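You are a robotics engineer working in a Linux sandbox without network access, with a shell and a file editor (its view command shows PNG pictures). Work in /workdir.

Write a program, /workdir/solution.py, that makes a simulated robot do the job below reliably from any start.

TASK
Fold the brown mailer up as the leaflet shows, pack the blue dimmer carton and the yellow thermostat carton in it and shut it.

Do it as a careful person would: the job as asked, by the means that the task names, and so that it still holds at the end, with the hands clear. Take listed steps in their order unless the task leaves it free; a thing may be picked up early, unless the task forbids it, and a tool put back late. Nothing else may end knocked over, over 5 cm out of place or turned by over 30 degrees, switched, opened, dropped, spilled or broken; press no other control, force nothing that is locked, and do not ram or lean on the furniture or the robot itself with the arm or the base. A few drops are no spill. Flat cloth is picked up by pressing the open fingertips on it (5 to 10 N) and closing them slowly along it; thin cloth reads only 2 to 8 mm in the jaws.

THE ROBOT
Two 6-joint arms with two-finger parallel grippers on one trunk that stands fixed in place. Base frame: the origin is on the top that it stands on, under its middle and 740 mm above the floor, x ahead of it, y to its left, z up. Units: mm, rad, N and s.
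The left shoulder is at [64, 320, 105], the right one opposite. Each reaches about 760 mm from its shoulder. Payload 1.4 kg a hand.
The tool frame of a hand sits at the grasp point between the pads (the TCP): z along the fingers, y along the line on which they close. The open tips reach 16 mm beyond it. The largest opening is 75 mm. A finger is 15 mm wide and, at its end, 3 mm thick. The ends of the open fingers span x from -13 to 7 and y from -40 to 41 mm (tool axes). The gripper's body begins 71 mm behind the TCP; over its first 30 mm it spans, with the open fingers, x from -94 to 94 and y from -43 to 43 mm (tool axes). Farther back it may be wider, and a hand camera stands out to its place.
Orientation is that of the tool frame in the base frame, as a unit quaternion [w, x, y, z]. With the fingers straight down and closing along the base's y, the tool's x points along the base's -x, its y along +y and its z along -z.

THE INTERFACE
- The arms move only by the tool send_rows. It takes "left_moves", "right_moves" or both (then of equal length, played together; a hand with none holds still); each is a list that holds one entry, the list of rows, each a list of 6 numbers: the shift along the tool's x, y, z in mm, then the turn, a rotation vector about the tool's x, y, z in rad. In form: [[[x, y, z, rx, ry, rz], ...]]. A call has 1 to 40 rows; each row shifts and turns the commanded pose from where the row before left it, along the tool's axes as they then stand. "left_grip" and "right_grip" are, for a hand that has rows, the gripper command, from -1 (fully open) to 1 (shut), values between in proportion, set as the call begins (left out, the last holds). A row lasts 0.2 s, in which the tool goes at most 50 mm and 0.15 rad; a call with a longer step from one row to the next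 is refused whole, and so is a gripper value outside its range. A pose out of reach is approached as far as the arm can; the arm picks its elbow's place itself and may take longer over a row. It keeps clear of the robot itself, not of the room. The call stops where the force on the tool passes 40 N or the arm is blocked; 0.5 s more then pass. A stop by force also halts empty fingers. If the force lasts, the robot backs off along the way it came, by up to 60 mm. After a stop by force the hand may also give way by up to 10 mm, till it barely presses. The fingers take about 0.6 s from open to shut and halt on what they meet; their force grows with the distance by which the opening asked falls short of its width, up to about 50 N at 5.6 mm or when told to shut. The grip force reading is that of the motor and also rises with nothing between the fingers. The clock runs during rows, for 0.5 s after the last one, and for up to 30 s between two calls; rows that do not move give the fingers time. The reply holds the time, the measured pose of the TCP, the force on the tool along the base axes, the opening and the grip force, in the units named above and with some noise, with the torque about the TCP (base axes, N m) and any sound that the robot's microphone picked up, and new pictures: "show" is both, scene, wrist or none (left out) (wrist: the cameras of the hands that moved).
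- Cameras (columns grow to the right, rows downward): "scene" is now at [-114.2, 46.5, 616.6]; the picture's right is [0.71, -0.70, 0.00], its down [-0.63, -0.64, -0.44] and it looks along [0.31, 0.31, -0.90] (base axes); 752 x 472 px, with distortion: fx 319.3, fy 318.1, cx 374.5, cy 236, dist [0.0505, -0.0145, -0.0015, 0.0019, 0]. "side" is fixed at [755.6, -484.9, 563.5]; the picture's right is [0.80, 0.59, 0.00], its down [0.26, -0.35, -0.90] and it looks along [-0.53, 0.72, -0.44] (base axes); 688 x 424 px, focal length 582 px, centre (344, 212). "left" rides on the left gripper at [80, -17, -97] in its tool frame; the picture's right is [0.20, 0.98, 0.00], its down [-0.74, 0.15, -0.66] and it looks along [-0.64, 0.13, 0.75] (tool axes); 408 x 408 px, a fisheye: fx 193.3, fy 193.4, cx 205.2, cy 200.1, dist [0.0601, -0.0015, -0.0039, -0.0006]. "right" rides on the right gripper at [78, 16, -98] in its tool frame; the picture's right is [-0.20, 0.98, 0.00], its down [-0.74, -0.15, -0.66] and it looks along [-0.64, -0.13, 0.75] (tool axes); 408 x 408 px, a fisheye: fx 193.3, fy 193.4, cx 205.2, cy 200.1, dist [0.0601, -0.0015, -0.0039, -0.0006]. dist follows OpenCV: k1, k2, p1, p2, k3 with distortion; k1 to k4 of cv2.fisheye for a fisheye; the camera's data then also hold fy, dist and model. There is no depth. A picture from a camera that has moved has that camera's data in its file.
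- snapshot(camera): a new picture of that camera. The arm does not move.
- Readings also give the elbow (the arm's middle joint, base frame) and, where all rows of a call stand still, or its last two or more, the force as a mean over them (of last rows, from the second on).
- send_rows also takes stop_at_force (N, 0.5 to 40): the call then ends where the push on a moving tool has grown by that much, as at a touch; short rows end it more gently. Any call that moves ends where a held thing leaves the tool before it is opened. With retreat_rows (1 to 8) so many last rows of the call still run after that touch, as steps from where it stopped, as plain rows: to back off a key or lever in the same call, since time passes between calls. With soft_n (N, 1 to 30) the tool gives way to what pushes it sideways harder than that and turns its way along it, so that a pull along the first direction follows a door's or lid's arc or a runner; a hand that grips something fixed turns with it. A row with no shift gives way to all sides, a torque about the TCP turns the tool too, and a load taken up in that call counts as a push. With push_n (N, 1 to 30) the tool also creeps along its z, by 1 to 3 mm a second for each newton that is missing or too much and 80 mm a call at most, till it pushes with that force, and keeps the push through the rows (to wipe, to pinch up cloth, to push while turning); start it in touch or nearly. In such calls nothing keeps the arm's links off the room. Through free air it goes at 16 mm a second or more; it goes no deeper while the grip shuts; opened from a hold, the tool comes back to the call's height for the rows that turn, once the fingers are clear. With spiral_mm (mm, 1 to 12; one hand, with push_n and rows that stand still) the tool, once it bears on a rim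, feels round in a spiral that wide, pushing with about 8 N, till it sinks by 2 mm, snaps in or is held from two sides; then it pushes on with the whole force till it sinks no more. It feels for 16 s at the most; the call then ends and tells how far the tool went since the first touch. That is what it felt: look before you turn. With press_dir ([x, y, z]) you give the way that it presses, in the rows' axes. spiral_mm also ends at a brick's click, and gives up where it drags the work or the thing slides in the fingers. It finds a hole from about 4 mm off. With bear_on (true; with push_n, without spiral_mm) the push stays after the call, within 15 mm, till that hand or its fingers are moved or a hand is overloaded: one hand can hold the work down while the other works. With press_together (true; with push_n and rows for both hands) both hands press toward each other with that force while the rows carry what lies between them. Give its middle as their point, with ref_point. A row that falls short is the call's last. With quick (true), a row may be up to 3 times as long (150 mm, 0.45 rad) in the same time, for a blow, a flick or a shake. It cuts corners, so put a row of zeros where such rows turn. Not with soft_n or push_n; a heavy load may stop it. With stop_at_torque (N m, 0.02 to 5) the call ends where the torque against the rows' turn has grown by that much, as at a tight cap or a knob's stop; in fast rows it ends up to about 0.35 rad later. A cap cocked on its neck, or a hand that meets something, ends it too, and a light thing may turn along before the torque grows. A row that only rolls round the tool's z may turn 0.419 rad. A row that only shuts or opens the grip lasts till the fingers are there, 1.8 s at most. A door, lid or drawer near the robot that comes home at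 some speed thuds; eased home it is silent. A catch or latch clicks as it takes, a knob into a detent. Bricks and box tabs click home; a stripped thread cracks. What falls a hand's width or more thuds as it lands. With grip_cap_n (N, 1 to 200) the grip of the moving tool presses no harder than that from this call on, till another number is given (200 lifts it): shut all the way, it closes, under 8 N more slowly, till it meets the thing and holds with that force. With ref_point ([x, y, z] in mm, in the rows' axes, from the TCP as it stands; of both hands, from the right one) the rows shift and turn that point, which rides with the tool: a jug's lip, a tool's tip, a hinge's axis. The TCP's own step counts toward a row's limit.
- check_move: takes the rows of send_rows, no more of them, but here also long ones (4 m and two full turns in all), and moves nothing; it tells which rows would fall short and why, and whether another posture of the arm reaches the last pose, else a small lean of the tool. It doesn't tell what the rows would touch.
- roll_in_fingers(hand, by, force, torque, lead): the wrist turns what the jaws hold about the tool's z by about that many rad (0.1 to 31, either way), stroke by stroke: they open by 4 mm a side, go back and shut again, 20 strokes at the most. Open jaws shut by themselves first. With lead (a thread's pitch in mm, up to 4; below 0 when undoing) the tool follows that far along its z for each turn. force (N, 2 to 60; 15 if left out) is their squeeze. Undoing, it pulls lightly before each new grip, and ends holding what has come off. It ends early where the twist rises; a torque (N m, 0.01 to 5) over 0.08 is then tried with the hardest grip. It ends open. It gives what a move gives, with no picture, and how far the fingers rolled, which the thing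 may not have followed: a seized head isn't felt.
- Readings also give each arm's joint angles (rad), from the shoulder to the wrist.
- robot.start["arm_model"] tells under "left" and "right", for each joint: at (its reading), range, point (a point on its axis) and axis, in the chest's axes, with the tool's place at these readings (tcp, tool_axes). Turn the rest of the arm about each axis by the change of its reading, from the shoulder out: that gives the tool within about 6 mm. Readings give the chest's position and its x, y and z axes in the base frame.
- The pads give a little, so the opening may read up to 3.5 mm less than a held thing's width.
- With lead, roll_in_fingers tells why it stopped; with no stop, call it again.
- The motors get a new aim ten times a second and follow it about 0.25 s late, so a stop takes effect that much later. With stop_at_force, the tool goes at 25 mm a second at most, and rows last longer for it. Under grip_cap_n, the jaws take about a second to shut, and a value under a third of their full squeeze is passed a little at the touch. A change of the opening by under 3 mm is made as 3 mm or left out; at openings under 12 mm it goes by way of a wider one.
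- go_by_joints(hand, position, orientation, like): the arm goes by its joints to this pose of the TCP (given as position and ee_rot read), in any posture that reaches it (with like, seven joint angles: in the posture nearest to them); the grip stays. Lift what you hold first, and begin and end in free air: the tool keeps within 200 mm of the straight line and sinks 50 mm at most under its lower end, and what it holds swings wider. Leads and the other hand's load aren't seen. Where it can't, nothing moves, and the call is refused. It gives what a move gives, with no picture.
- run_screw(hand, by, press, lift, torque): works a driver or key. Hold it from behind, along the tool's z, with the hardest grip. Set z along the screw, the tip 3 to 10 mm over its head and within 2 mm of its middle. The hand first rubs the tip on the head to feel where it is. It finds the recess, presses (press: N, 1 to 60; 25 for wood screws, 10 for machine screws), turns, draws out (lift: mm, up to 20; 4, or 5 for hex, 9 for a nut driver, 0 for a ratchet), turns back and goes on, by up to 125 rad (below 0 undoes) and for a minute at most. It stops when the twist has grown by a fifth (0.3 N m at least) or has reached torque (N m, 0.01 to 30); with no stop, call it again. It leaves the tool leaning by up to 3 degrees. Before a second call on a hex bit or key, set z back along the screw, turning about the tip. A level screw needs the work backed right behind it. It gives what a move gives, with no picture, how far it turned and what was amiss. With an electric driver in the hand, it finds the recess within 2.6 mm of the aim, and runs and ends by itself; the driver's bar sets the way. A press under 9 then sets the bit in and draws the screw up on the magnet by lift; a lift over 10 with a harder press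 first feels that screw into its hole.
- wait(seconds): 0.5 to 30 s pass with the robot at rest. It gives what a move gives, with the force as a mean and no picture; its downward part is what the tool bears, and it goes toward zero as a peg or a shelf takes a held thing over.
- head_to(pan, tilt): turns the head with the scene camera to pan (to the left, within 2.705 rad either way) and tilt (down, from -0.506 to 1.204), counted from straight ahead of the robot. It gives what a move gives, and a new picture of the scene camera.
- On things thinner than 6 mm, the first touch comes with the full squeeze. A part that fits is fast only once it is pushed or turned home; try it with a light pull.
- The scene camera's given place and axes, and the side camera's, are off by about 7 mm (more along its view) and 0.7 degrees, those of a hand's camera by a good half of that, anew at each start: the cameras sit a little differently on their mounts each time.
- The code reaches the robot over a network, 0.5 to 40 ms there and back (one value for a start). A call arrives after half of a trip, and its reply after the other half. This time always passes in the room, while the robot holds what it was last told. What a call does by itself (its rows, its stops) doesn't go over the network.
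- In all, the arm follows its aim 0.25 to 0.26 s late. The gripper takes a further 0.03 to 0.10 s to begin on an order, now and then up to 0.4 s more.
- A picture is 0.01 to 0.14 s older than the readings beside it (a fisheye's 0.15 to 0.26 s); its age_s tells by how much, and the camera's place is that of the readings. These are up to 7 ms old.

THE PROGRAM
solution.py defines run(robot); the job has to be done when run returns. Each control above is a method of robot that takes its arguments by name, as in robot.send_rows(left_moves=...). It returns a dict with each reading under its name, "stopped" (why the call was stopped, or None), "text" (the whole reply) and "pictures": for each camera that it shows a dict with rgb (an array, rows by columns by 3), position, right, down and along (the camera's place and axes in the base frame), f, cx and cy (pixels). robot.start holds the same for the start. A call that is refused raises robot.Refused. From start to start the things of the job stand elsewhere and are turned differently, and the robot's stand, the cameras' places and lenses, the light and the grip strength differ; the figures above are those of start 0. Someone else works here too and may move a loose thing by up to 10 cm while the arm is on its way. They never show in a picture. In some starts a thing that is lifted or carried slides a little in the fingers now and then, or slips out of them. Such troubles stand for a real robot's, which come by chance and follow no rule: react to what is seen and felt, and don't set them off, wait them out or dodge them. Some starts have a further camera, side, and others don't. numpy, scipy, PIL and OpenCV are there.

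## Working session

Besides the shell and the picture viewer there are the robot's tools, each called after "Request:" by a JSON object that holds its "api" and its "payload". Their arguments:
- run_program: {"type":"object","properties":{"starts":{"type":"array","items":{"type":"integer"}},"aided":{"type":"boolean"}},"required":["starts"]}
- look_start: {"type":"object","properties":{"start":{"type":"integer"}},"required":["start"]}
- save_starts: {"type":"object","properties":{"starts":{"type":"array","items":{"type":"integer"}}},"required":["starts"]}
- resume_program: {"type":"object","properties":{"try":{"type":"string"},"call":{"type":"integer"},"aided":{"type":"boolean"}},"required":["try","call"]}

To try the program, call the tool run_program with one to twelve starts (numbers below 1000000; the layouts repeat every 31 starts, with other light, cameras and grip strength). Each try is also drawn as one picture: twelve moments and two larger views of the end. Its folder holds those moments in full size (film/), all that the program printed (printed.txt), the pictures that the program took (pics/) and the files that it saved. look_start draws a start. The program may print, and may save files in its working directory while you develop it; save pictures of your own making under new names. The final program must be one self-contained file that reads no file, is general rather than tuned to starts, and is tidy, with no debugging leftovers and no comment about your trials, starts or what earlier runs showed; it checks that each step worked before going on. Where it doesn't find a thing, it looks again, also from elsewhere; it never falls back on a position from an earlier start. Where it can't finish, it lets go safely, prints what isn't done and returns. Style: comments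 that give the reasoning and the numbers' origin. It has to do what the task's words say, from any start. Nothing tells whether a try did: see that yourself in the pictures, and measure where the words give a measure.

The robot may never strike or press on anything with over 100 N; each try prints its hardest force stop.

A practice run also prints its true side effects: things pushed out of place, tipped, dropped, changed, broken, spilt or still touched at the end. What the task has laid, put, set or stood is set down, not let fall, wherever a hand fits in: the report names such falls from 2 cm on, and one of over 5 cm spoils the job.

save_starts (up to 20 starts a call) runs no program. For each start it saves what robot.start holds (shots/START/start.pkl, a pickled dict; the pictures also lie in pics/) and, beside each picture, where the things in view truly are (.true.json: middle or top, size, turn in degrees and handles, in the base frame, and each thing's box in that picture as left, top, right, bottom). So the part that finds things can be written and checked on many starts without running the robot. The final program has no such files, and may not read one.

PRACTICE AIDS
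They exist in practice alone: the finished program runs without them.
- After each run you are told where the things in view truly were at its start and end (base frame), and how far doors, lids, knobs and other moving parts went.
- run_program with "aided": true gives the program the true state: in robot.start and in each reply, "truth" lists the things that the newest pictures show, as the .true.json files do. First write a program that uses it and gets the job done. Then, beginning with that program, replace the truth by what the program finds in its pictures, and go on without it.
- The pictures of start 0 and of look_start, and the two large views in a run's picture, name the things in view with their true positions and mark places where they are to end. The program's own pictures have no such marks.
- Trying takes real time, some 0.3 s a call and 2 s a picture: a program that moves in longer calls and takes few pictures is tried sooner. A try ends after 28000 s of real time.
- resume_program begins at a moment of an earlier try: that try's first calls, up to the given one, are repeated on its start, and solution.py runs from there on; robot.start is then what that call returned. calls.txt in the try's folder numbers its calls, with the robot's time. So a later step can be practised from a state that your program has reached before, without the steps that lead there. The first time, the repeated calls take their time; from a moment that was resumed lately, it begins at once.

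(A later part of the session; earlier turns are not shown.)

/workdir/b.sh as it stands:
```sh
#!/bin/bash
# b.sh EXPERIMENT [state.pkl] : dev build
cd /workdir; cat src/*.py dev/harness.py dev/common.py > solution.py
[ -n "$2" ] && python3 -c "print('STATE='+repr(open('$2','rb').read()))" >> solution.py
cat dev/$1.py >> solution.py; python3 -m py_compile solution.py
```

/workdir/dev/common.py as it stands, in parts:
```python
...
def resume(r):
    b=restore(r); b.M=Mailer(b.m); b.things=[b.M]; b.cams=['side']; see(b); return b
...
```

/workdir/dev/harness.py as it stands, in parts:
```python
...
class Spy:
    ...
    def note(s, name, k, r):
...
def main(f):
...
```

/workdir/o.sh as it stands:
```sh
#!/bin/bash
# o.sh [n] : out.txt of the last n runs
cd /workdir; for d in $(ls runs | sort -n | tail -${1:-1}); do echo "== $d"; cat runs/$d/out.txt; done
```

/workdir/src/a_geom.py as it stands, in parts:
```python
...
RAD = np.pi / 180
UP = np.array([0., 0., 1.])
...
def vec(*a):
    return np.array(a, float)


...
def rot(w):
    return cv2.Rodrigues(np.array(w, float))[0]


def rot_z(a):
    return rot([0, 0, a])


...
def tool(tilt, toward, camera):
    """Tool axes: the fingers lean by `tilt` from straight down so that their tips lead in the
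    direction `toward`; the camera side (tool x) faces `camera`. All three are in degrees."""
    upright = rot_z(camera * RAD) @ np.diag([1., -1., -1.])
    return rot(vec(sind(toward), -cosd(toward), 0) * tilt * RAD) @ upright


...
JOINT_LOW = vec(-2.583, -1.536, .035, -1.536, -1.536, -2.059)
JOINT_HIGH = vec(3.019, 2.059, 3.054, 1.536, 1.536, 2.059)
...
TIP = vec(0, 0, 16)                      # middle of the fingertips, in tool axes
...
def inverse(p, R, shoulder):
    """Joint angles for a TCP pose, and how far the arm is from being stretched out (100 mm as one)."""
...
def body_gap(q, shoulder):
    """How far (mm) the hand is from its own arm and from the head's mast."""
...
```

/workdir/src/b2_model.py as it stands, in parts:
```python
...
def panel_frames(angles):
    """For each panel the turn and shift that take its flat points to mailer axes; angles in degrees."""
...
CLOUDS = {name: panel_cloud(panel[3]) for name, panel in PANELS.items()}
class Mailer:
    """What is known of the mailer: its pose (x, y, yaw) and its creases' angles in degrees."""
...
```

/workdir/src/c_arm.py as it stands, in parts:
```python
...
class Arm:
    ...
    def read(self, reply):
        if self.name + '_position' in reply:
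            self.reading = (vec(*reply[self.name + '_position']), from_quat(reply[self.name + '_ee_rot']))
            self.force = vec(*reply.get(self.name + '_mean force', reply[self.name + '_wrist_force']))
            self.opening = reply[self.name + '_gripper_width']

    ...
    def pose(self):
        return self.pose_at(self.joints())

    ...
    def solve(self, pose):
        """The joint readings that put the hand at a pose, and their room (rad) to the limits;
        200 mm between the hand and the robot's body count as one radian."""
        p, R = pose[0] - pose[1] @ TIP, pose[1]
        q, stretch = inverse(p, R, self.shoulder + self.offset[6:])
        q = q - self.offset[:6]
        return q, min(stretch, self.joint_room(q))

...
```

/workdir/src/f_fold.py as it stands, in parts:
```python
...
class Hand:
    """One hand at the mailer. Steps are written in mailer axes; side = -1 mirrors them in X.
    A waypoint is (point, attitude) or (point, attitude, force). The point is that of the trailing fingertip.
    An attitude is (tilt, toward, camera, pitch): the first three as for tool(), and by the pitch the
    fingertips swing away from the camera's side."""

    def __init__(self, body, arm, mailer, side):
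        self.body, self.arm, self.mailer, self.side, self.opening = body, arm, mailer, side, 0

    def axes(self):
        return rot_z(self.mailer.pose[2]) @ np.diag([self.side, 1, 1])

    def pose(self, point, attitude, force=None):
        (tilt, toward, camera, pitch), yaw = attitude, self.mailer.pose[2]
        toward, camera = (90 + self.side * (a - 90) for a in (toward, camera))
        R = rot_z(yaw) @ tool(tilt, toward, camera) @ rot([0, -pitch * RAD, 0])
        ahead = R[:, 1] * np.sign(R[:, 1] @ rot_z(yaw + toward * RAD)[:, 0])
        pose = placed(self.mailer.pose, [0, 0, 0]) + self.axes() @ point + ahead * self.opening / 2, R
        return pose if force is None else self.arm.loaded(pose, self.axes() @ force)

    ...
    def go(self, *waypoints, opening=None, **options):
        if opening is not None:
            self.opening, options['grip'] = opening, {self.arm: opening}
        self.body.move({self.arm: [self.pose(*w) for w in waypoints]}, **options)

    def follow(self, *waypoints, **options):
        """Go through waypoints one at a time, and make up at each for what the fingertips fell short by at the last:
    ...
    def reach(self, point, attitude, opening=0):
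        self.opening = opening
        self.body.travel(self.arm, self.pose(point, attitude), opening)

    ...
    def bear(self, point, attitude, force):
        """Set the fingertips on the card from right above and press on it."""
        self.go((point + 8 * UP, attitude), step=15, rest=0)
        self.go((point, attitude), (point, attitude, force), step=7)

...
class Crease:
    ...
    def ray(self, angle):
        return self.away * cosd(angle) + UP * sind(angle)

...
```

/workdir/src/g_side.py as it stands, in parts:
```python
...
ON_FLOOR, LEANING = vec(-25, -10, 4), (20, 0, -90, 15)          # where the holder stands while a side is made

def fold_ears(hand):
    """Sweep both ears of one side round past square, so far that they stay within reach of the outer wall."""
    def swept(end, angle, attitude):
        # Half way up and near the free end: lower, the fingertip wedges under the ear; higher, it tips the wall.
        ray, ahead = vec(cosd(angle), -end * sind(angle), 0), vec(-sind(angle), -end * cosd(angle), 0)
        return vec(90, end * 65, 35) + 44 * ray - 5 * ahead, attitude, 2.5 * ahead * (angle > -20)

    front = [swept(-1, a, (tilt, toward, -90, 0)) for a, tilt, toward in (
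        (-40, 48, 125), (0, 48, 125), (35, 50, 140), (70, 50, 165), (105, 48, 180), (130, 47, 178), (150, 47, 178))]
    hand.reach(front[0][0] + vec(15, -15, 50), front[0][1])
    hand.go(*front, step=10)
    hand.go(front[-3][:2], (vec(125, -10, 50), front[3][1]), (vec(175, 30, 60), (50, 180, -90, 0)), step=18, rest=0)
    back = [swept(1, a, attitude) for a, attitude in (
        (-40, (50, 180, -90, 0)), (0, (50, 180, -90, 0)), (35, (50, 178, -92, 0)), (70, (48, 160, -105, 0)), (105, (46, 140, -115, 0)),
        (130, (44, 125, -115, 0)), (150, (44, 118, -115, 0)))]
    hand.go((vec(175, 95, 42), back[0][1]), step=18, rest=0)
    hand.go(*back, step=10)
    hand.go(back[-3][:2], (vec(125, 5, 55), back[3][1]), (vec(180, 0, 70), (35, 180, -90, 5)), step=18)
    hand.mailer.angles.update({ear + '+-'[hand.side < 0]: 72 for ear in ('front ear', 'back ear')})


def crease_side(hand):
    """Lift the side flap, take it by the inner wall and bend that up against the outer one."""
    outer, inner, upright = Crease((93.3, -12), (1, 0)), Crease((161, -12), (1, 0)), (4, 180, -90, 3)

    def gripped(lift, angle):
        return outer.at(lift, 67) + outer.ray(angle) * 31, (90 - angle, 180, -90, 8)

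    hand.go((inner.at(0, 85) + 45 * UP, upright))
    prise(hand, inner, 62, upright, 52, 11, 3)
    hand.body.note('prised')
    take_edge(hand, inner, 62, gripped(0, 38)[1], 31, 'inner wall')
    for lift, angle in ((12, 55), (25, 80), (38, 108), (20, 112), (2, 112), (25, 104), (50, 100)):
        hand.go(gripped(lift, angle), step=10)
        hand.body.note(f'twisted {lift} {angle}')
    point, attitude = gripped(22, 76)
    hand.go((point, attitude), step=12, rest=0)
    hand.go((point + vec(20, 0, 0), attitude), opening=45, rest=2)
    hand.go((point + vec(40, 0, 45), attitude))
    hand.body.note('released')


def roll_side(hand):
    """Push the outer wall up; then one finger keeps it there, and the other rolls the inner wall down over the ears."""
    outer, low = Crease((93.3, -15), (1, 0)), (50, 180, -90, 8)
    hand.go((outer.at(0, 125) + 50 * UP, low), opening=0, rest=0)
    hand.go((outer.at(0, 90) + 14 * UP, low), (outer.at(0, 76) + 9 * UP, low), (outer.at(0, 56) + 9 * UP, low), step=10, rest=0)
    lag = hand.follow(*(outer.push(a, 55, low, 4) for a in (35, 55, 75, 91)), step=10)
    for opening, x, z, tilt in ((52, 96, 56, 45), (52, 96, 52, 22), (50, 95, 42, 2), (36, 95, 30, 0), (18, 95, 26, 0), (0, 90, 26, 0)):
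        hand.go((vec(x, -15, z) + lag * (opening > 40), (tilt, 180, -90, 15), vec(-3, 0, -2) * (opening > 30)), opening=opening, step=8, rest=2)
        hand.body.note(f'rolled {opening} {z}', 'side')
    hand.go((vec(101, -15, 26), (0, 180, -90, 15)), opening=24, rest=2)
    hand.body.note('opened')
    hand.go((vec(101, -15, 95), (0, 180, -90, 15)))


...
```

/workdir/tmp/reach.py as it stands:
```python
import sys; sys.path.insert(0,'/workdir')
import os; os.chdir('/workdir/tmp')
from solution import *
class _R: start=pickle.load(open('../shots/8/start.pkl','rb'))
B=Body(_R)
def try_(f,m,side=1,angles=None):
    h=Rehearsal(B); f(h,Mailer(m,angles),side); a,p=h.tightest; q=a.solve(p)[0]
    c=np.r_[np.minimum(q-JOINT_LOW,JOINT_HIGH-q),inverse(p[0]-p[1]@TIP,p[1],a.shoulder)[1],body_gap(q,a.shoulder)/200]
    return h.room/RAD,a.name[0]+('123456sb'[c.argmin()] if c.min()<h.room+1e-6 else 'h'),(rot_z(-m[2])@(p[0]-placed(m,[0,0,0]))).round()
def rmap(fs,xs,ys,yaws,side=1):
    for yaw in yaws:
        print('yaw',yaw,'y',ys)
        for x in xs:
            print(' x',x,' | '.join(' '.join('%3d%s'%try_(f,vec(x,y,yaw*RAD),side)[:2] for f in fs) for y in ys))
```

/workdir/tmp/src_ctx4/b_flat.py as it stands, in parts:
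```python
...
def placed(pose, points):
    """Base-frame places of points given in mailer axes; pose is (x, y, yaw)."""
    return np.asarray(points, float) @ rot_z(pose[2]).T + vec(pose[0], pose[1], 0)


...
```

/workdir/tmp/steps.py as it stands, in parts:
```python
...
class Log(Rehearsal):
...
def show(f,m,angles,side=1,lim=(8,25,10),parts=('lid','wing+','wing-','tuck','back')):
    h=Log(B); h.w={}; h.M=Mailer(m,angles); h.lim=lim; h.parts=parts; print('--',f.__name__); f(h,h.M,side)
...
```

View /workdir/tmp/s.png

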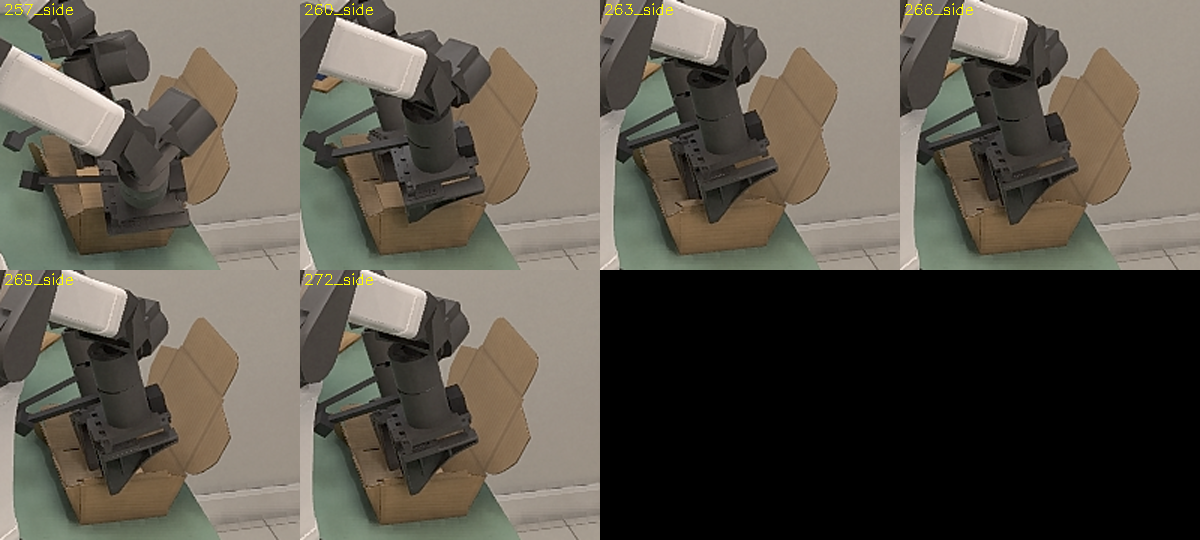

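```bash
cd /workdir
python3 - <<'E'
s=open('src/g_side.py').read()
i=s.index('    for lift, angle in ((12'); j=s.index('    point, attitude = gripped(22')
s=s[:i]+'''    for lift, angle, thrust in ((12, 55, 6), (25, 75, 15), (38, 95, 15), (48, 110, 12), (30, 112, 0), (10, 112, 0)):
        hand.go((*gripped(lift, angle), -outer.ray(lift) * thrust), step=10)
        hand.body.note(f'twisted {lift} {angle}')
'''+s[j:]
s=s.replace('''def crease_side''','''def right_walls(hand):
    """Push the front and back walls upright again: a crease sticks anywhere within 10 degrees of its rest."""
    low, ahead = (50, 180, -90, 0), (40, 130, -90, 0)
    hand.go((vec(175, 40, 90), low), (vec(165, 135, 105), low), (vec(112, 135, 105), low), step=25, rest=0)
    hand.go((vec(112, 62, 108), low), step=12)
    hand.body.note('back')
    hand.go((vec(112, 110, 105), low), (vec(170, 110, 105), low), (vec(160, -60, 85), ahead), (vec(85, -110, 60), ahead),
            (vec(75, -100, 48), ahead), step=25, rest=0)
    hand.go((vec(75, -60, 50), ahead, vec(0, 2, 0)), step=10)
    hand.body.note('front')
    hand.go((vec(80, -95, 52), ahead), (vec(150, -90, 75), ahead), (vec(200, -30, 70), (25, 180, -90, 5)), step=25, rest=0)


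def crease_side''')
s=s.replace("    fold_ears(hand)\n","    fold_ears(hand)\n    right_walls(hand)\n")
s=s.replace('''    hand.go((vec(101, -15, 26), (0, 180, -90, 15)), opening=24, rest=2)
    hand.body.note('opened')
    hand.go((vec(101, -15, 95), (0, 180, -90, 15)))''','''    hand.body.mark()''')
open('src/g_side.py','w').write(s)
E
cat > dev/x8.py <<'E'
def ex(r):
    b=resume(r); L,R=b.arms; b.cams=[]; real=type(r._r).__name__!='Fake'; b.who='r'
    hand=Hand(b,R,b.M,1)
    right_walls(hand); crease_side(hand); b.mark(); roll_side(hand)
run=main(ex)
E
./b.sh x8 runs/049_start8/state170.pkl; N=3 python3 tmp/dry.py 8 291 -1 -90 | cut -c1-200; cd tmp; python3 -c "
from steps import *; Log.mark=lambda s:0; show(make_side,A,UPW,lim=(5,25,10))"
```

```text
STATE 235
calls 235 t 0.0 cpu 0

-- make_side
r [ 83. -21.  35.] room 23b hands 126 lid 8(10) table 58
r [112.  62. 108.] room 33b hands 146 lid -1(4) table 127
```

Request:
{"api": "resume_program", "payload": {"try": "049_start8", "call": 170, "aided": true}}

```text
start 8: the program ran to its end; ended at 358 s after 66 calls; force stops 0; side effects: spares box is still touched; spares box right side is still touched; spares box right inner is still touched; picture: runs/051_start8/film.png
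truly, at the start (base frame, mm): brown mailer middle [219.0, 135.0, 2.0], turned 94.0 degrees; blue dimmer carton middle [252.0, 468.0, 19.0], turned 48.0 degrees; brown mailer inside top [215.0, 135.0, 3.0], turned 94.0 degrees; yellow thermostat carton middle [185.0, 528.0, 17.0], turned 48.0 degrees; order board middle [220.0, 497.0, 4.0], turned 48.0 degrees; brown mailer left inner wall middle [233.0, -59.0, 2.0], turned to 0.0 degrees (shut 90.0, open 0.0); brown mailer left wall top middle [230.0, -25.0, 2.0], turned to 0.0 degrees (shut 90.0, open 0.0); brown mailer left front ear middle [316.0, 25.0, 2.0], turned to -0.0 degrees (shut 90.0, open 0.0); brown mailer left outer wall middle [228.0, 10.0, 2.0], turned to -0.0 degrees (shut 90.0, open 0.0); brown mailer right inner wall middle [205.0, 328.0, 2.0], turned to 0.0 degrees (shut 90.0, open 0.0); brown mailer right wall top middle [207.0, 294.0, 2.0], turned to 0.0 degrees (shut 90.0, open 0.0); brown mailer left back ear middle [138.0, 12.0, 2.0], turned to 0.0 degrees (shut 90.0, open 0.0); brown mailer right back ear middle [122.0, 244.0, 2.0], turned to 0.0 degrees (shut 90.0, open 0.0); brown mailer right outer wall middle [210.0, 259.0, 2.0], turned to -0.0 degrees (shut 90.0, open 0.0)
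truly, at the end (base frame, mm): brown mailer middle [291.0, -2.0, 2.0], turned -90.0 degrees; blue dimmer carton middle [252.0, 468.0, 19.0], turned 48.0 degrees; brown mailer inside top [295.0, -2.0, 3.0], turned -90.0 degrees; yellow thermostat carton middle [185.0, 528.0, 17.0], turned 48.0 degrees; brown mailer right wall top middle [291.0, -93.0, 67.0], turned to 37.6 degrees (shut 90.0, open 0.0); brown mailer right inner wall middle [291.0, -76.0, 43.0], turned to 113.3 degrees (shut 90.0, open 0.0); brown mailer right outer wall middle [291.0, -95.0, 33.0], turned to 89.5 degrees (shut 90.0, open 0.0); brown mailer right front ear middle [251.0, -92.0, 37.0], turned to 89.5 degrees (shut 90.0, open 0.0); brown mailer front wall middle [226.0, -1.0, 32.0], turned to 77.5 degrees (shut 90.0, open 0.0); brown mailer right back ear middle [331.0, -92.0, 37.0], turned to 89.4 degrees (shut 90.0, open 0.0); brown mailer back wall middle [358.0, -2.0, 32.0], turned to 76.7 degrees (shut 90.0, open 0.0); brown mailer left outer wall middle [292.0, 123.0, 2.0], turned to 0.5 degrees (shut 90.0, open 0.0); brown mailer left front ear middle [219.0, 114.0, 29.0], turned to -15.3 degrees (shut 90.0, open 0.0); brown mailer left back ear middle [363.0, 114.0, 30.0], turned to -12.5 degrees (shut 90.0, open 0.0); brown mailer right lid wing middle [377.0, -107.0, 120.0], turned to 1.1 degrees (shut 90.0, open 0.0); brown mailer left wall top middle [292.0, 158.0, 2.0], turned to 0.3 degrees (shut 90.0, open 0.0)
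truly, parts that move: brown mailer left inner wall turns from 90 (shut) to 0 (open) degrees: 0 at the start, 0 to 0 on the way, 0 at the end; brown mailer left wall top turns from 90 (shut) to 0 (open) degrees: 0 at the start, 0 to 0.3 on the way, 0.3 at the end; brown mailer left front ear turns from 90 (shut) to 0 (open) degrees: -0 at the start, -15.4 to -0 on the way, -15.3 at the end; brown mailer left outer wall turns from 90 (shut) to 0 (open) degrees: -0 at the start, -0 to 0.6 on the way, 0.5 at the end; brown mailer right inner wall turns from 90 (shut) to 0 (open) degrees: 0 at the start, 0 to 113.3 on the way, 113.3 at the end; brown mailer right wall top turns from 90 (shut) to 0 (open) degrees: 0 at the start, -1.4 to 72 on the way, 37.6 at the end; brown mailer left back ear turns from 90 (shut) to 0 (open) degrees: 0 at the start, -12.5 to 0 on the way, -12.5 at the end; brown mailer right back ear turns from 90 (shut) to 0 (open) degrees: 0 at the start, 0 to 103.7 on the way, 89.4 at the end
```

```bash
cd /workdir; ./o.sh | sed 's/ l[a-z]*=-\?[0-9]*//g' | cut -c1-200
```

```text
== 051_start8
174 back: r [111.5  68.2 106. ] e[-0.5  6.2 -2. ] F[0.4 4.6 0.4] w0 | M[291.0, -1.0] -90.0 t0 bw=88 fw=71 rbe=76 rfe=80 rlw=5
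177 front: r [ 77.6 -64.8  47.9] e[  3.9 -14.   -7.8] F[ 3.6 -1.1  6.7] w0 | M[292.0, -1.0] -90.0 t0 bw=81 fw=92 rbe=76 rfe=79
184 lifted True: r [204.6 -11.1  45. ] e[41.1 -5.4 -5.4] F[10.6  0.5  6.1] w0 | M[292.0, -1.0] -90.0 t0 bw=81 fw=81 rbe=76 rfe=79 riw=29 rwt=14
186 prised: r [244.  -11.1  26.3] e[-1.   1.9  0.3] F[-1.2 -0.1  1.1] w0 | M[292.0, -1.0] -90.0 t0 bw=81 fw=81 rbe=76 rfe=79 riw=8
189 under: r [171.5  -9.6  36.6] e[ 0.8  3.4 -2.9] F[ 1.8  1.4 -1.1] w50 | M[292.0, -1.0] -90.0 t0 bw=81 fw=81 rbe=76 rfe=79 riw=15 row=7 rwt=5
192 twisted 12 55: r [170.9 -11.9  39.3] e[ 9.5  3.7 -9. ] F[ 4.9 -1.1  0. ] w2 | M[291.0, -2.0] -90.0 t0 bw=81 fw=81 rbe=76 rfe=79 riw=27 row=14 rwt=13
194 twisted 25 75: r [154.9 -11.1  57. ] e[ 41.4  -2.3 -14.5] F[12.6 -2.1  3.1] w2 | M[291.0, -2.0] -90.0 t0 bw=81 fw=81 rbe=76 rfe=79 riw=26 row=26 rwt=24
196 twisted 38 95: r [139.7 -11.   67.4] e[ 62.2 -13.5  -2.6] F[11.8 -0.6  5.8] w2 | M[291.0, -1.0] -90.0 t0 bw=81 fw=81 rbe=76 rfe=79 riw=22 row=36 rwt=38
198 twisted 48 110: r [124.8 -11.3  74.9] e[ 56.9 -13.5  14.3] F[ 8.8 -1.9  6.6] w2 | M[291.0, -1.0] -90.0 t0 bw=80 fw=81 rbe=77 rfe=79 riw=21 row=46 rwt=44
200 twisted 30 112: r [138.7 -11.3  65.8] e[-1.1  0.7  2. ] F[-1.5  1.   1.5] w2 | M[291.0, -1.0] -90.0 t0 bw=80 fw=81 rbe=76 rfe=79 riw=29 row=34 rwt=49
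202 twisted 10 112: r [147.7 -10.9  42.9] e[0.  1.1 1. ] F[-3.   0.9  2.6] w2 | M[291.0, -1.0] -90.0 t0 bw=80 fw=81 rbe=76 rfe=79 riw=29 row=11 rwt=72
206 released: r [179.  -10.5 102.4] e[-1.1  1.5 -4.7] F[-0.4  0.2 -1.4] w45 | M[291.0, -2.0] -90.0 t0 bw=80 fw=81 rbe=76 rfe=79 riw=13 row=20 rwt=34
STATE 207
211 follow [140.1 -15.   30.6] lag [ 5.4 -0.6 -3.3]: r [133.3 -14.2  34.7] e[  2.6   0.4 -10.3] F[ 1.9 -0.1 -2.6] w0 | M[291.0, -2.0] -90.0 t0 bw=80 fw=81 rbe=76 rfe=79 riw=13 row=42 rwt=34
213 follow [127.3 -15.   44.8] lag [ 5.3 -0.8 -2. ]: r [127.5 -14.8  43.1] e[  4.3   1.5 -11.6] F[ 3.5  0.8 -0.8] w0 | M[291.0, -2.0] -90.0 t0 bw=78 fw=81 rbe=77 rfe=79 riw=13 row=51 rwt=34
215 follow [110.4 -15.   53.8] lag [ 4.7 -1.1 -1.2]: r [111.1 -14.6  52.8] e[ 4.   2.4 -9.5] F[ 2.3  0.7 -1.1] w0 | M[291.0, -2.0] -90.0 t0 bw=75 fw=78 rbe=83 rfe=84 riw=13 row=71 rwt=34
217 follow [ 95.3 -15.   56.5] lag [ 4.1 -0.3 -0. ]: r [ 96.2 -16.   55.2] e[ 3.1  1.6 -7.3] F[ 1.7 -0.9 -1.2] w0 | M[291.0, -2.0] -90.0 t0 bw=75 fw=78 rbe=89 rfe=89 riw=13 row=88 rwt=34
220 rolled 52 56: r [ 79.5 -17.6  68.5] e[ 0.3  1.7 -4.3] F[ 2.9  1.7 -1. ] w52 | M[291.0, -2.0] -90.0 t0 bw=75 fw=77 rbe=94 rfe=93 riw=17 row=90 rwt=46
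223 rolled 52 52: r [ 66.4 -15.   62.8] e[-0.3  1.  -0.6] F[ 4.3 -2.7 -0.6] w52 | M[291.0, -2.0] -90.0 t0 bw=76 fw=78 rbe=102 rfe=100 riw=27 row=92 rwt=60
226 rolled 50 42: r [ 63.9 -13.7  50.8] e[ 6.9 -0.9  7.2] F[ 4.7 -1.5  5.1] w49 | M[291.0, -2.0] -90.0 t0 bw=76 fw=77 rbe=104 rfe=106 riw=66 row=93 rwt=47
229 rolled 36 30: r [ 72.3 -13.   41.8] e[13.1 -0.8 11.3] F[ 5.5 -1.6 11.1] w34 | M[291.0, -2.0] -90.0 t0 bw=76 fw=77 rbe=95 rfe=95 riw=96 row=92 rwt=40
232 rolled 18 26: r [ 80.8 -11.5  41.2] e[-5.2  3.5 15.2] F[ 0.7 -0.4 13. ] w24 | M[291.0, -2.0] -90.0 t0 bw=76 fw=77 rbe=89 rfe=90 riw=112 row=90 rwt=38
235 rolled 0 26: r [ 81.7 -11.4  41.7] e[-8.3  3.6 15.7] F[-1.2  0.6 13. ] w23 | M[291.0, -2.0] -90.0 t0 bw=77 fw=78 rbe=89 rfe=90 riw=113 row=90 rwt=38
STATE 236
calls 236 t 357.5 cpu 1
```

```bash
cd /workdir
cd tmp; python3 - <<'E'
from steps import *
M=Mailer(A,dict(back=90,front=90)); fr=panel_frames(M.angles)
lid=np.pad(placed(M.pose,np.vstack([CLOUDS[n]@fr[n][0].T+fr[n][1] for n in ('lid','wing+','wing-','tuck','back')])),((0,0),(0,1)))
h=Hand(B,B.left,M,1)
for m in (A,vec(291,40,-90*RAD),vec(291,-40,-90*RAD),vec(260,0,-90*RAD),vec(291,0,-75*RAD)):
  M.pose=m; print(m)
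  for cam in (0,-10,-20,-30):
    o=''
    for pit in (-15,-25,-35,-45):
        p=h.pose(vec(-72,0,58),(0,90+cam,cam,pit)); q,room=B.left.solve(p)
        c=np.r_[np.minimum(q-JOINT_LOW,JOINT_HIGH-q),inverse(p[0]-p[1]@TIP,p[1],B.left.shoulder)[1],body_gap(q,B.left.shoulder)/200]
        o+=' | %4d%s'%(room/RAD,'123456sb'[c.argmin()])
    print(' cam',cam,o)
E
```

```text
[291.   -1.   -1.6]
 cam 0  |   -46 |    06 |    26 |    56
 cam -10  |    76 |   126 |   166 |   206
 cam -20  |   186 |   236 |   296 |   346
 cam -30  |   264 |   284 |   284 |   274
[291.   40.   -1.6]
 cam 0  |    46 |    96 |   136 |   186
 cam -10  |   156 |   216 |   266 |   326
 cam -20  |   266 |   304 |   314 |   314
 cam -30  |   254 |   254 |   244 |   214
[291.  -40.   -1.6]
 cam 0  |  -106 |   -76 |   -56 |   -56
 cam -10  |    16 |    46 |    76 |    96
 cam -20  |   126 |   166 |   206 |   246
 cam -30  |   236 |   286 |   314 |   324
[260.    0.   -1.6]
 cam 0  |   -76 |   -36 |    06 |    26
 cam -10  |    46 |    96 |   136 |   176
 cam -20  |   156 |   216 |   266 |   326
 cam -30  |   266 |   304 |   314 |   304
[291.    0.   -1.3]
 cam 0  |  -256 |  -226 |  -216 |  -206
 cam -10  |  -126 |   -96 |   -66 |   -56
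 cam -20  |    06 |    36 |    76 |   106
 cam -30  |   116 |   166 |   206 |   256
```

```bash
cd /workdir; python3 - <<'E'
s=open('src/f_fold.py').read()
old=s[s.index("        (tilt, toward, camera, pitch), yaw = attitude"):s.index("        return pose if force is None")]
new='''        (tilt, toward, camera, pitch), yaw = attitude, self.mailer.pose[2]
        lead, camera = (90 + self.side * ((a or 0) - 90) for a in (toward, camera))
        R = rot_z(yaw) @ tool(tilt, lead, camera) @ rot([0, -pitch * RAD, 0])
        ahead = R[:, 1] * np.sign(R[:, 1] @ rot_z(yaw + lead * RAD)[:, 0]) * (toward is not None)
        pose = placed(self.mailer.pose, [0, 0, 0]) + self.axes() @ point + ahead * self.opening / 2, R
'''
s=s.replace(old,new).replace('''fingertips swing away from the camera's side."""''','''fingertips swing away from the camera's side. Where toward is None, the point lies midway between the fingertips."""''')
open('src/f_fold.py','w').write(s)
s=open('src/g_side.py').read()
s=s.replace('''def roll_side''','''def draw_walls(holder):
    """Hold both long walls upright with one hand. They rest 10 to 20 degrees open, and then the ears' corners stand
    too high for the side wall to close over them. The fingers' slanted edges bear on the far ears and pull them together."""
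    lying = (0, None, -13, -33)
    holder.reach(vec(-78, 0, 105), lying, 75)
    holder.go((vec(-72, 0, 70), lying), (vec(-72, 0, 60), lying, -8 * UP), step=8)
    holder.body.note('on ears')
    for opening, z in ((58, 57), (42, 53), (28, 50)):
        holder.go((vec(-72, 0, z), lying, -13 * UP), opening=opening, rest=2)
        holder.body.note('drawn')


def roll_side''')
open('src/g_side.py','w').write(s)
E
cat > dev/x8.py <<'E'
def ex(r):
    b=resume(r); L,R=b.arms; b.cams=[]; real=type(r._r).__name__!='Fake'; b.who='l'
    h=Hand(b,L,b.M,1); h.go((ON_FLOOR,LEANING),(ON_FLOOR+vec(-10,0,85),LEANING))
    holder,hand=Hand(b,R,b.M,-1),Hand(b,L,b.M,-1)
    hand.reach(vec(150,-100,90),(48,125,-90,0))
    holder.reach(ON_FLOOR+vec(-10,0,85),LEANING); holder.bear(ON_FLOOR,LEANING,-25*UP)
    fold_ears(hand); holder.go((ON_FLOOR,LEANING),(ON_FLOOR+vec(-10,0,85),LEANING)); b.note('ears')
    holder,hand=Hand(b,L,b.M,1),Hand(b,R,b.M,1)
    hand.reach(vec(225,-15,90),(40,180,-90,8))
    b.mark()
    draw_walls(holder); b.note('held','side'); b.mark(); b.who='r'
    roll_side(hand)
run=main(ex)
E
./b.sh x8 runs/051_start8/state207.pkl; N=3 python3 tmp/dry.py 8 291 -1 -90 | cut -c1-200
```

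```text
STATE 261
calls 261 t 0.0 cpu 0
```

Request:
{"api": "resume_program", "payload": {"try": "051_start8", "call": 207, "aided": true}}

```text
start 8: the program ran to its end; ended at 404 s after 57 calls; force stops 0; side effects: spares box right dust is still touched; spares box left back ear is still touched; spares box right side is still touched; picture: runs/052_start8/film.png
truly, at the start (base frame, mm): brown mailer middle [219.0, 135.0, 2.0], turned 94.0 degrees; blue dimmer carton middle [252.0, 468.0, 19.0], turned 48.0 degrees; brown mailer inside top [215.0, 135.0, 3.0], turned 94.0 degrees; yellow thermostat carton middle [185.0, 528.0, 17.0], turned 48.0 degrees; order board middle [220.0, 497.0, 4.0], turned 48.0 degrees; brown mailer left inner wall middle [233.0, -59.0, 2.0], turned to 0.0 degrees (shut 90.0, open 0.0); brown mailer left wall top middle [230.0, -25.0, 2.0], turned to 0.0 degrees (shut 90.0, open 0.0); brown mailer left front ear middle [316.0, 25.0, 2.0], turned to -0.0 degrees (shut 90.0, open 0.0); brown mailer left outer wall middle [228.0, 10.0, 2.0], turned to -0.0 degrees (shut 90.0, open 0.0); brown mailer right inner wall middle [205.0, 328.0, 2.0], turned to 0.0 degrees (shut 90.0, open 0.0); brown mailer right wall top middle [207.0, 294.0, 2.0], turned to 0.0 degrees (shut 90.0, open 0.0); brown mailer left back ear middle [138.0, 12.0, 2.0], turned to 0.0 degrees (shut 90.0, open 0.0); brown mailer right back ear middle [122.0, 244.0, 2.0], turned to 0.0 degrees (shut 90.0, open 0.0); brown mailer right outer wall middle [210.0, 259.0, 2.0], turned to -0.0 degrees (shut 90.0, open 0.0)
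truly, at the end (base frame, mm): brown mailer middle [290.0, 14.0, 38.0], turned -93.0 degrees; blue dimmer carton middle [252.0, 468.0, 19.0], turned 48.0 degrees; brown mailer inside top [294.0, 14.0, 40.0], turned -93.0 degrees; yellow thermostat carton middle [185.0, 528.0, 17.0], turned 48.0 degrees; brown mailer left back ear middle [332.0, 116.0, 29.0], turned to 70.0 degrees (shut 90.0, open 0.0); brown mailer right outer wall middle [286.0, -65.0, 106.0], turned to 79.1 degrees (shut 90.0, open 0.0); brown mailer left front ear middle [254.0, 116.0, 33.0], turned to 80.0 degrees (shut 90.0, open 0.0); brown mailer right back ear middle [322.0, -59.0, 104.0], turned to 87.7 degrees (shut 90.0, open 0.0); brown mailer left outer wall middle [295.0, 131.0, 1.0], turned to 23.5 degrees (shut 90.0, open 0.0); brown mailer right front ear middle [247.0, -55.0, 106.0], turned to 86.5 degrees (shut 90.0, open 0.0); brown mailer left wall top middle [296.0, 166.0, 2.0], turned to 0.3 degrees (shut 90.0, open 0.0); brown mailer right wall top middle [286.0, -58.0, 140.0], turned to -1.3 degrees (shut 90.0, open 0.0); brown mailer back wall middle [352.0, 23.0, 67.0], turned to 84.2 degrees (shut 90.0, open 0.0); brown mailer left lid wing middle [367.0, 155.0, 107.0], turned to -1.3 degrees (shut 90.0, open 0.0); brown mailer front wall middle [225.0, 29.0, 66.0], turned to 77.8 degrees (shut 90.0, open 0.0); brown mailer lid middle [362.0, 58.0, 148.0], turned to 0.5 degrees (shut 90.0, open 0.0)
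truly, parts that move: brown mailer left inner wall turns from 90 (shut) to 0 (open) degrees: 0 at the start, 0 to 0 on the way, -0 at the end; brown mailer left wall top turns from 90 (shut) to 0 (open) degrees: 0 at the start, 0 to 0.3 on the way, 0.3 at the end; brown mailer left front ear turns from 90 (shut) to 0 (open) degrees: -0 at the start, -15.4 to 157.3 on the way, 80 at the end; brown mailer left outer wall turns from 90 (shut) to 0 (open) degrees: -0 at the start, -0 to 26.5 on the way, 23.5 at the end; brown mailer right inner wall turns from 90 (shut) to 0 (open) degrees: 0 at the start, 0 to 29.2 on the way, 6.4 at the end; brown mailer right wall top turns from 90 (shut) to 0 (open) degrees: 0 at the start, -19.9 to 72 on the way, -1.3 at the end; brown mailer left back ear turns from 90 (shut) to 0 (open) degrees: 0 at the start, -12.5 to 145.2 on the way, 70 at the end; brown mailer right back ear turns from 90 (shut) to 0 (open) degrees: 0 at the start, 0 to 109.9 on the way, 87.7 at the end
```

```bash
cd /workdir; ./o.sh | sed 's/| M.*t0/|/' | cut -c1-200
```

```text
== 052_start8
221 ears: l [-178.9   -4.4   70. ] e[ 0.1 -3.4  0. ] F[ 1.3 -0.4 -0.3] w0 | bw=62 fw=67 lbe=74 lfe=80 rbe=76 rfe=79 riw=13 row=20 rwt=34
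STATE 223
226 on ears: l [-77.1  14.5  57.5] e[12.9 14.  26.1] F[0.1 2.7 8.6] w75 | bw=58 fw=82 lbe=76 lfe=81 riw=13 row=20 rwt=34
228 drawn: l [-77.2  18.   55.6] e[25.2 23.9 43.6] F[-0.7  0.6 13.4] w58 | M[287.0, -1.0] -89.0 t4 bw=65 fw=81 lbe=74 lfe=80 riw=13 row=20 rwt=34
230 drawn: l [-76.6  18.5  55.8] e[26.  24.7 47.6] F[-1.9 -0.9 16.8] w42 | bw=68 fw=81 lbe=72 lfe=80 riw=13 row=20 rwt=34
232 drawn: l [-77.7   2.8  52.4] e[24.9  9.1 47.1] F[-1.5 -2.9 17.6] w28 | bw=90 fw=81 lbe=65 lfe=80 riw=13 row=10 rwt=34
234 held: l [-77.7   2.8  52.4] e[24.9  9.1 47.1] F[-1.5 -2.9 17.6] w28 | bw=90 fw=81 lbe=65 lfe=80 riw=13 row=9 rwt=34
STATE 235
239 follow [140.1 -15.   30.6] lag [ 4.6  1.4 -3.8]: r [136.8 -12.   35.3] e[ 3.7 -1.8 -9.6] F[ 1.3 -3.  -1. ] w0 | M[287.0, 1.0] -91.0 t1 bw=92 fw=81 lbe=69 lfe=80 rbe=88 rfe=79 riw=13 row=36 rwt=34
241 follow [127.3 -15.   44.8] lag [ 6.   2.6 -3. ]: r [128.  -12.1  43.9] e[  3.3  -2.1 -10.4] F[ 3.3  0.5 -1.4] w0 | M[287.0, 1.0] -91.0 t1 bw=92 lbe=69 lfe=80 rbe=88 rfe=79 riw=12 row=48 rwt=30
243 follow [110.4 -15.   53.8] lag [3.1 2.6 2.6]: r [116.6 -10.9  46.8] e[  6.4  -1.  -14.4] F[ 4.   1.8 -2. ] w0 | M[287.0, 1.0] -91.0 t1 bw=92 lbe=70 lfe=80 rbe=88 rfe=81 riw=7 row=59 rwt=15
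245 follow [ 95.3 -15.   56.5] lag [-0.1  2.4  7.1]: r [101.7 -11.3  50.9] e[  8.   -0.4 -15.3] F[ 4.5 -0.2 -1.5] w0 | M[287.0, 1.0] -91.0 t1 bw=92 lbe=70 lfe=80 rbe=89 rfe=86 riw=3 row=77 rwt=-20
248 rolled 52 56: r [103.8  -0.1  64. ] e[ 18.1  -2.3 -15.8] F[13.4  2.4  2.7] w52 | M[280.0, 9.0] -97.0 t9 bw=90 lbe=72 lfe=80 low=9 rbe=110 rfe=93 riw=6 rlw=2 row=91 rwt=-4
251 rolled 52 52: r [111.2   7.9  61.8] e[31.5  1.  -8.5] F[14.8 -0.3  4.3] w51 | M[279.0, 16.0] -98.0 t18 bw=87 fw=78 lbe=73 lfe=80 low=18 rbe=89 rfe=88 riw=6 row=83 rwt=-3
254 rolled 50 42: r [111.9  10.6  63.5] e[36.7  6.7 13. ] F[21.4 -1.1  2.8] w51 | M[283.0, 21.0] -97.0 t26 bw=84 fw=78 lbe=71 lfe=80 low=26 l=2 rbe=88 rfe=88 row=84
257 rolled 36 30: r [107.5  11.2  56.3] e[28.4 14.5 25.8] F[16.2 -0.  14.2] w36 | M[286.0, 18.0] -95.0 t25 bw=84 fw=78 lbe=70 lfe=80 low=26 l=2 rbe=89 rfe=89 row=88
260 rolled 18 26: r [108.8  12.7  50.5] e[ 5.9 22.8 24.5] F[10.9 -0.2 10.1] w18 | M[289.0, 15.0] -93.0 t24 bw=84 fw=78 lbe=70 lfe=80 low=24 rbe=88 rfe=87 row=79
263 rolled 0 26: r [110.1  13.6  48.2] e[ 4.2 24.5 22.2] F[10.5 -0.6  8.8] w0 | M[290.0, 14.0] -93.0 t23 bw=84 fw=78 lbe=70 lfe=80 low=24 rbe=88 rfe=86 row=79
STATE 264
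calls 264 t 403.7 cpu 1
```

```bash
cd /workdir
python3 - <<'E'
s=open('src/g_side.py').read()
i=s.index('def draw_walls'); j=s.index('def roll_side')
s=s[:i]+'''def draw_walls(holder):
    """Hold both long walls upright with one hand. They rest 10 degrees open, and then the ears' corners stand too
    high for the side wall to close over them. Both far ears fit in one grip, and stroked down they pull the walls in."""
    across = (0, None, -90, 24)
    holder.go((vec(-98, 4, 90), across), opening=44, rest=0)
    lag = holder.follow((vec(-98, 4, 50), across), (vec(-96, 4, 20), across), step=15)
    holder.body.note('round ears')
    holder.go((vec(-91, 4, 20) + lag, across), opening=0, rest=6, grip_cap_n=6)
    holder.body.note('gripped', 'left')
    for z in (14, 8, 2, -4):
        holder.go((vec(-91, 4, z) + lag, across), step=3, rest=2)
        holder.body.note('drawn')
        if getattr(holder.body.robot, 'T', {}).get('back wall', {}).get('now', 0) > 85: break
    holder.go((vec(-91, 4, z - 6) + lag, across), opening=0, rest=4, grip_cap_n=200)


'''+s[j:]
open('src/g_side.py','w').write(s)
E
cat > dev/x8.py <<'E'
def ex(r):
    b=resume(r); L,R=b.arms; b.cams=[]; real=type(r._r).__name__!='Fake'; b.who='l'
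    holder,hand=Hand(b,L,b.M,1),Hand(b,R,b.M,1)
    holder.reach(ON_FLOOR+vec(-10,0,85),LEANING); holder.bear(ON_FLOOR,LEANING,-25*UP)
    hand.go((vec(200,0,115),(45,180,-90,0))); right_walls(hand)
    holder.go((ON_FLOOR,LEANING),(ON_FLOOR+vec(-10,0,85),LEANING))
    b.mark()
    draw_walls(holder); b.note('held','side'); b.mark(); b.who='r'
    roll_side(hand)
run=main(ex)
E
sed -i 's/(vec(150, -90, 75), ahead), (vec(200, -30, 70), (25, 180, -90, 5))/(vec(150, -100, 85), ahead), (vec(215, -70, 90), (35, 180, -90, 5))/; s/(vec(160, -60, 85), ahead)/(vec(160, -70, 105), ahead)/; s/(vec(175, 40, 90), low)/(vec(175, 40, 110), low)/' src/g_side.py
./b.sh x8 runs/052_start8/state223.pkl; N=3 python3 tmp/dry.py 8 291 -1 -90 | cut -c1-200
```

```text
STATE 284
calls 284 t 0.0 cpu 0
```

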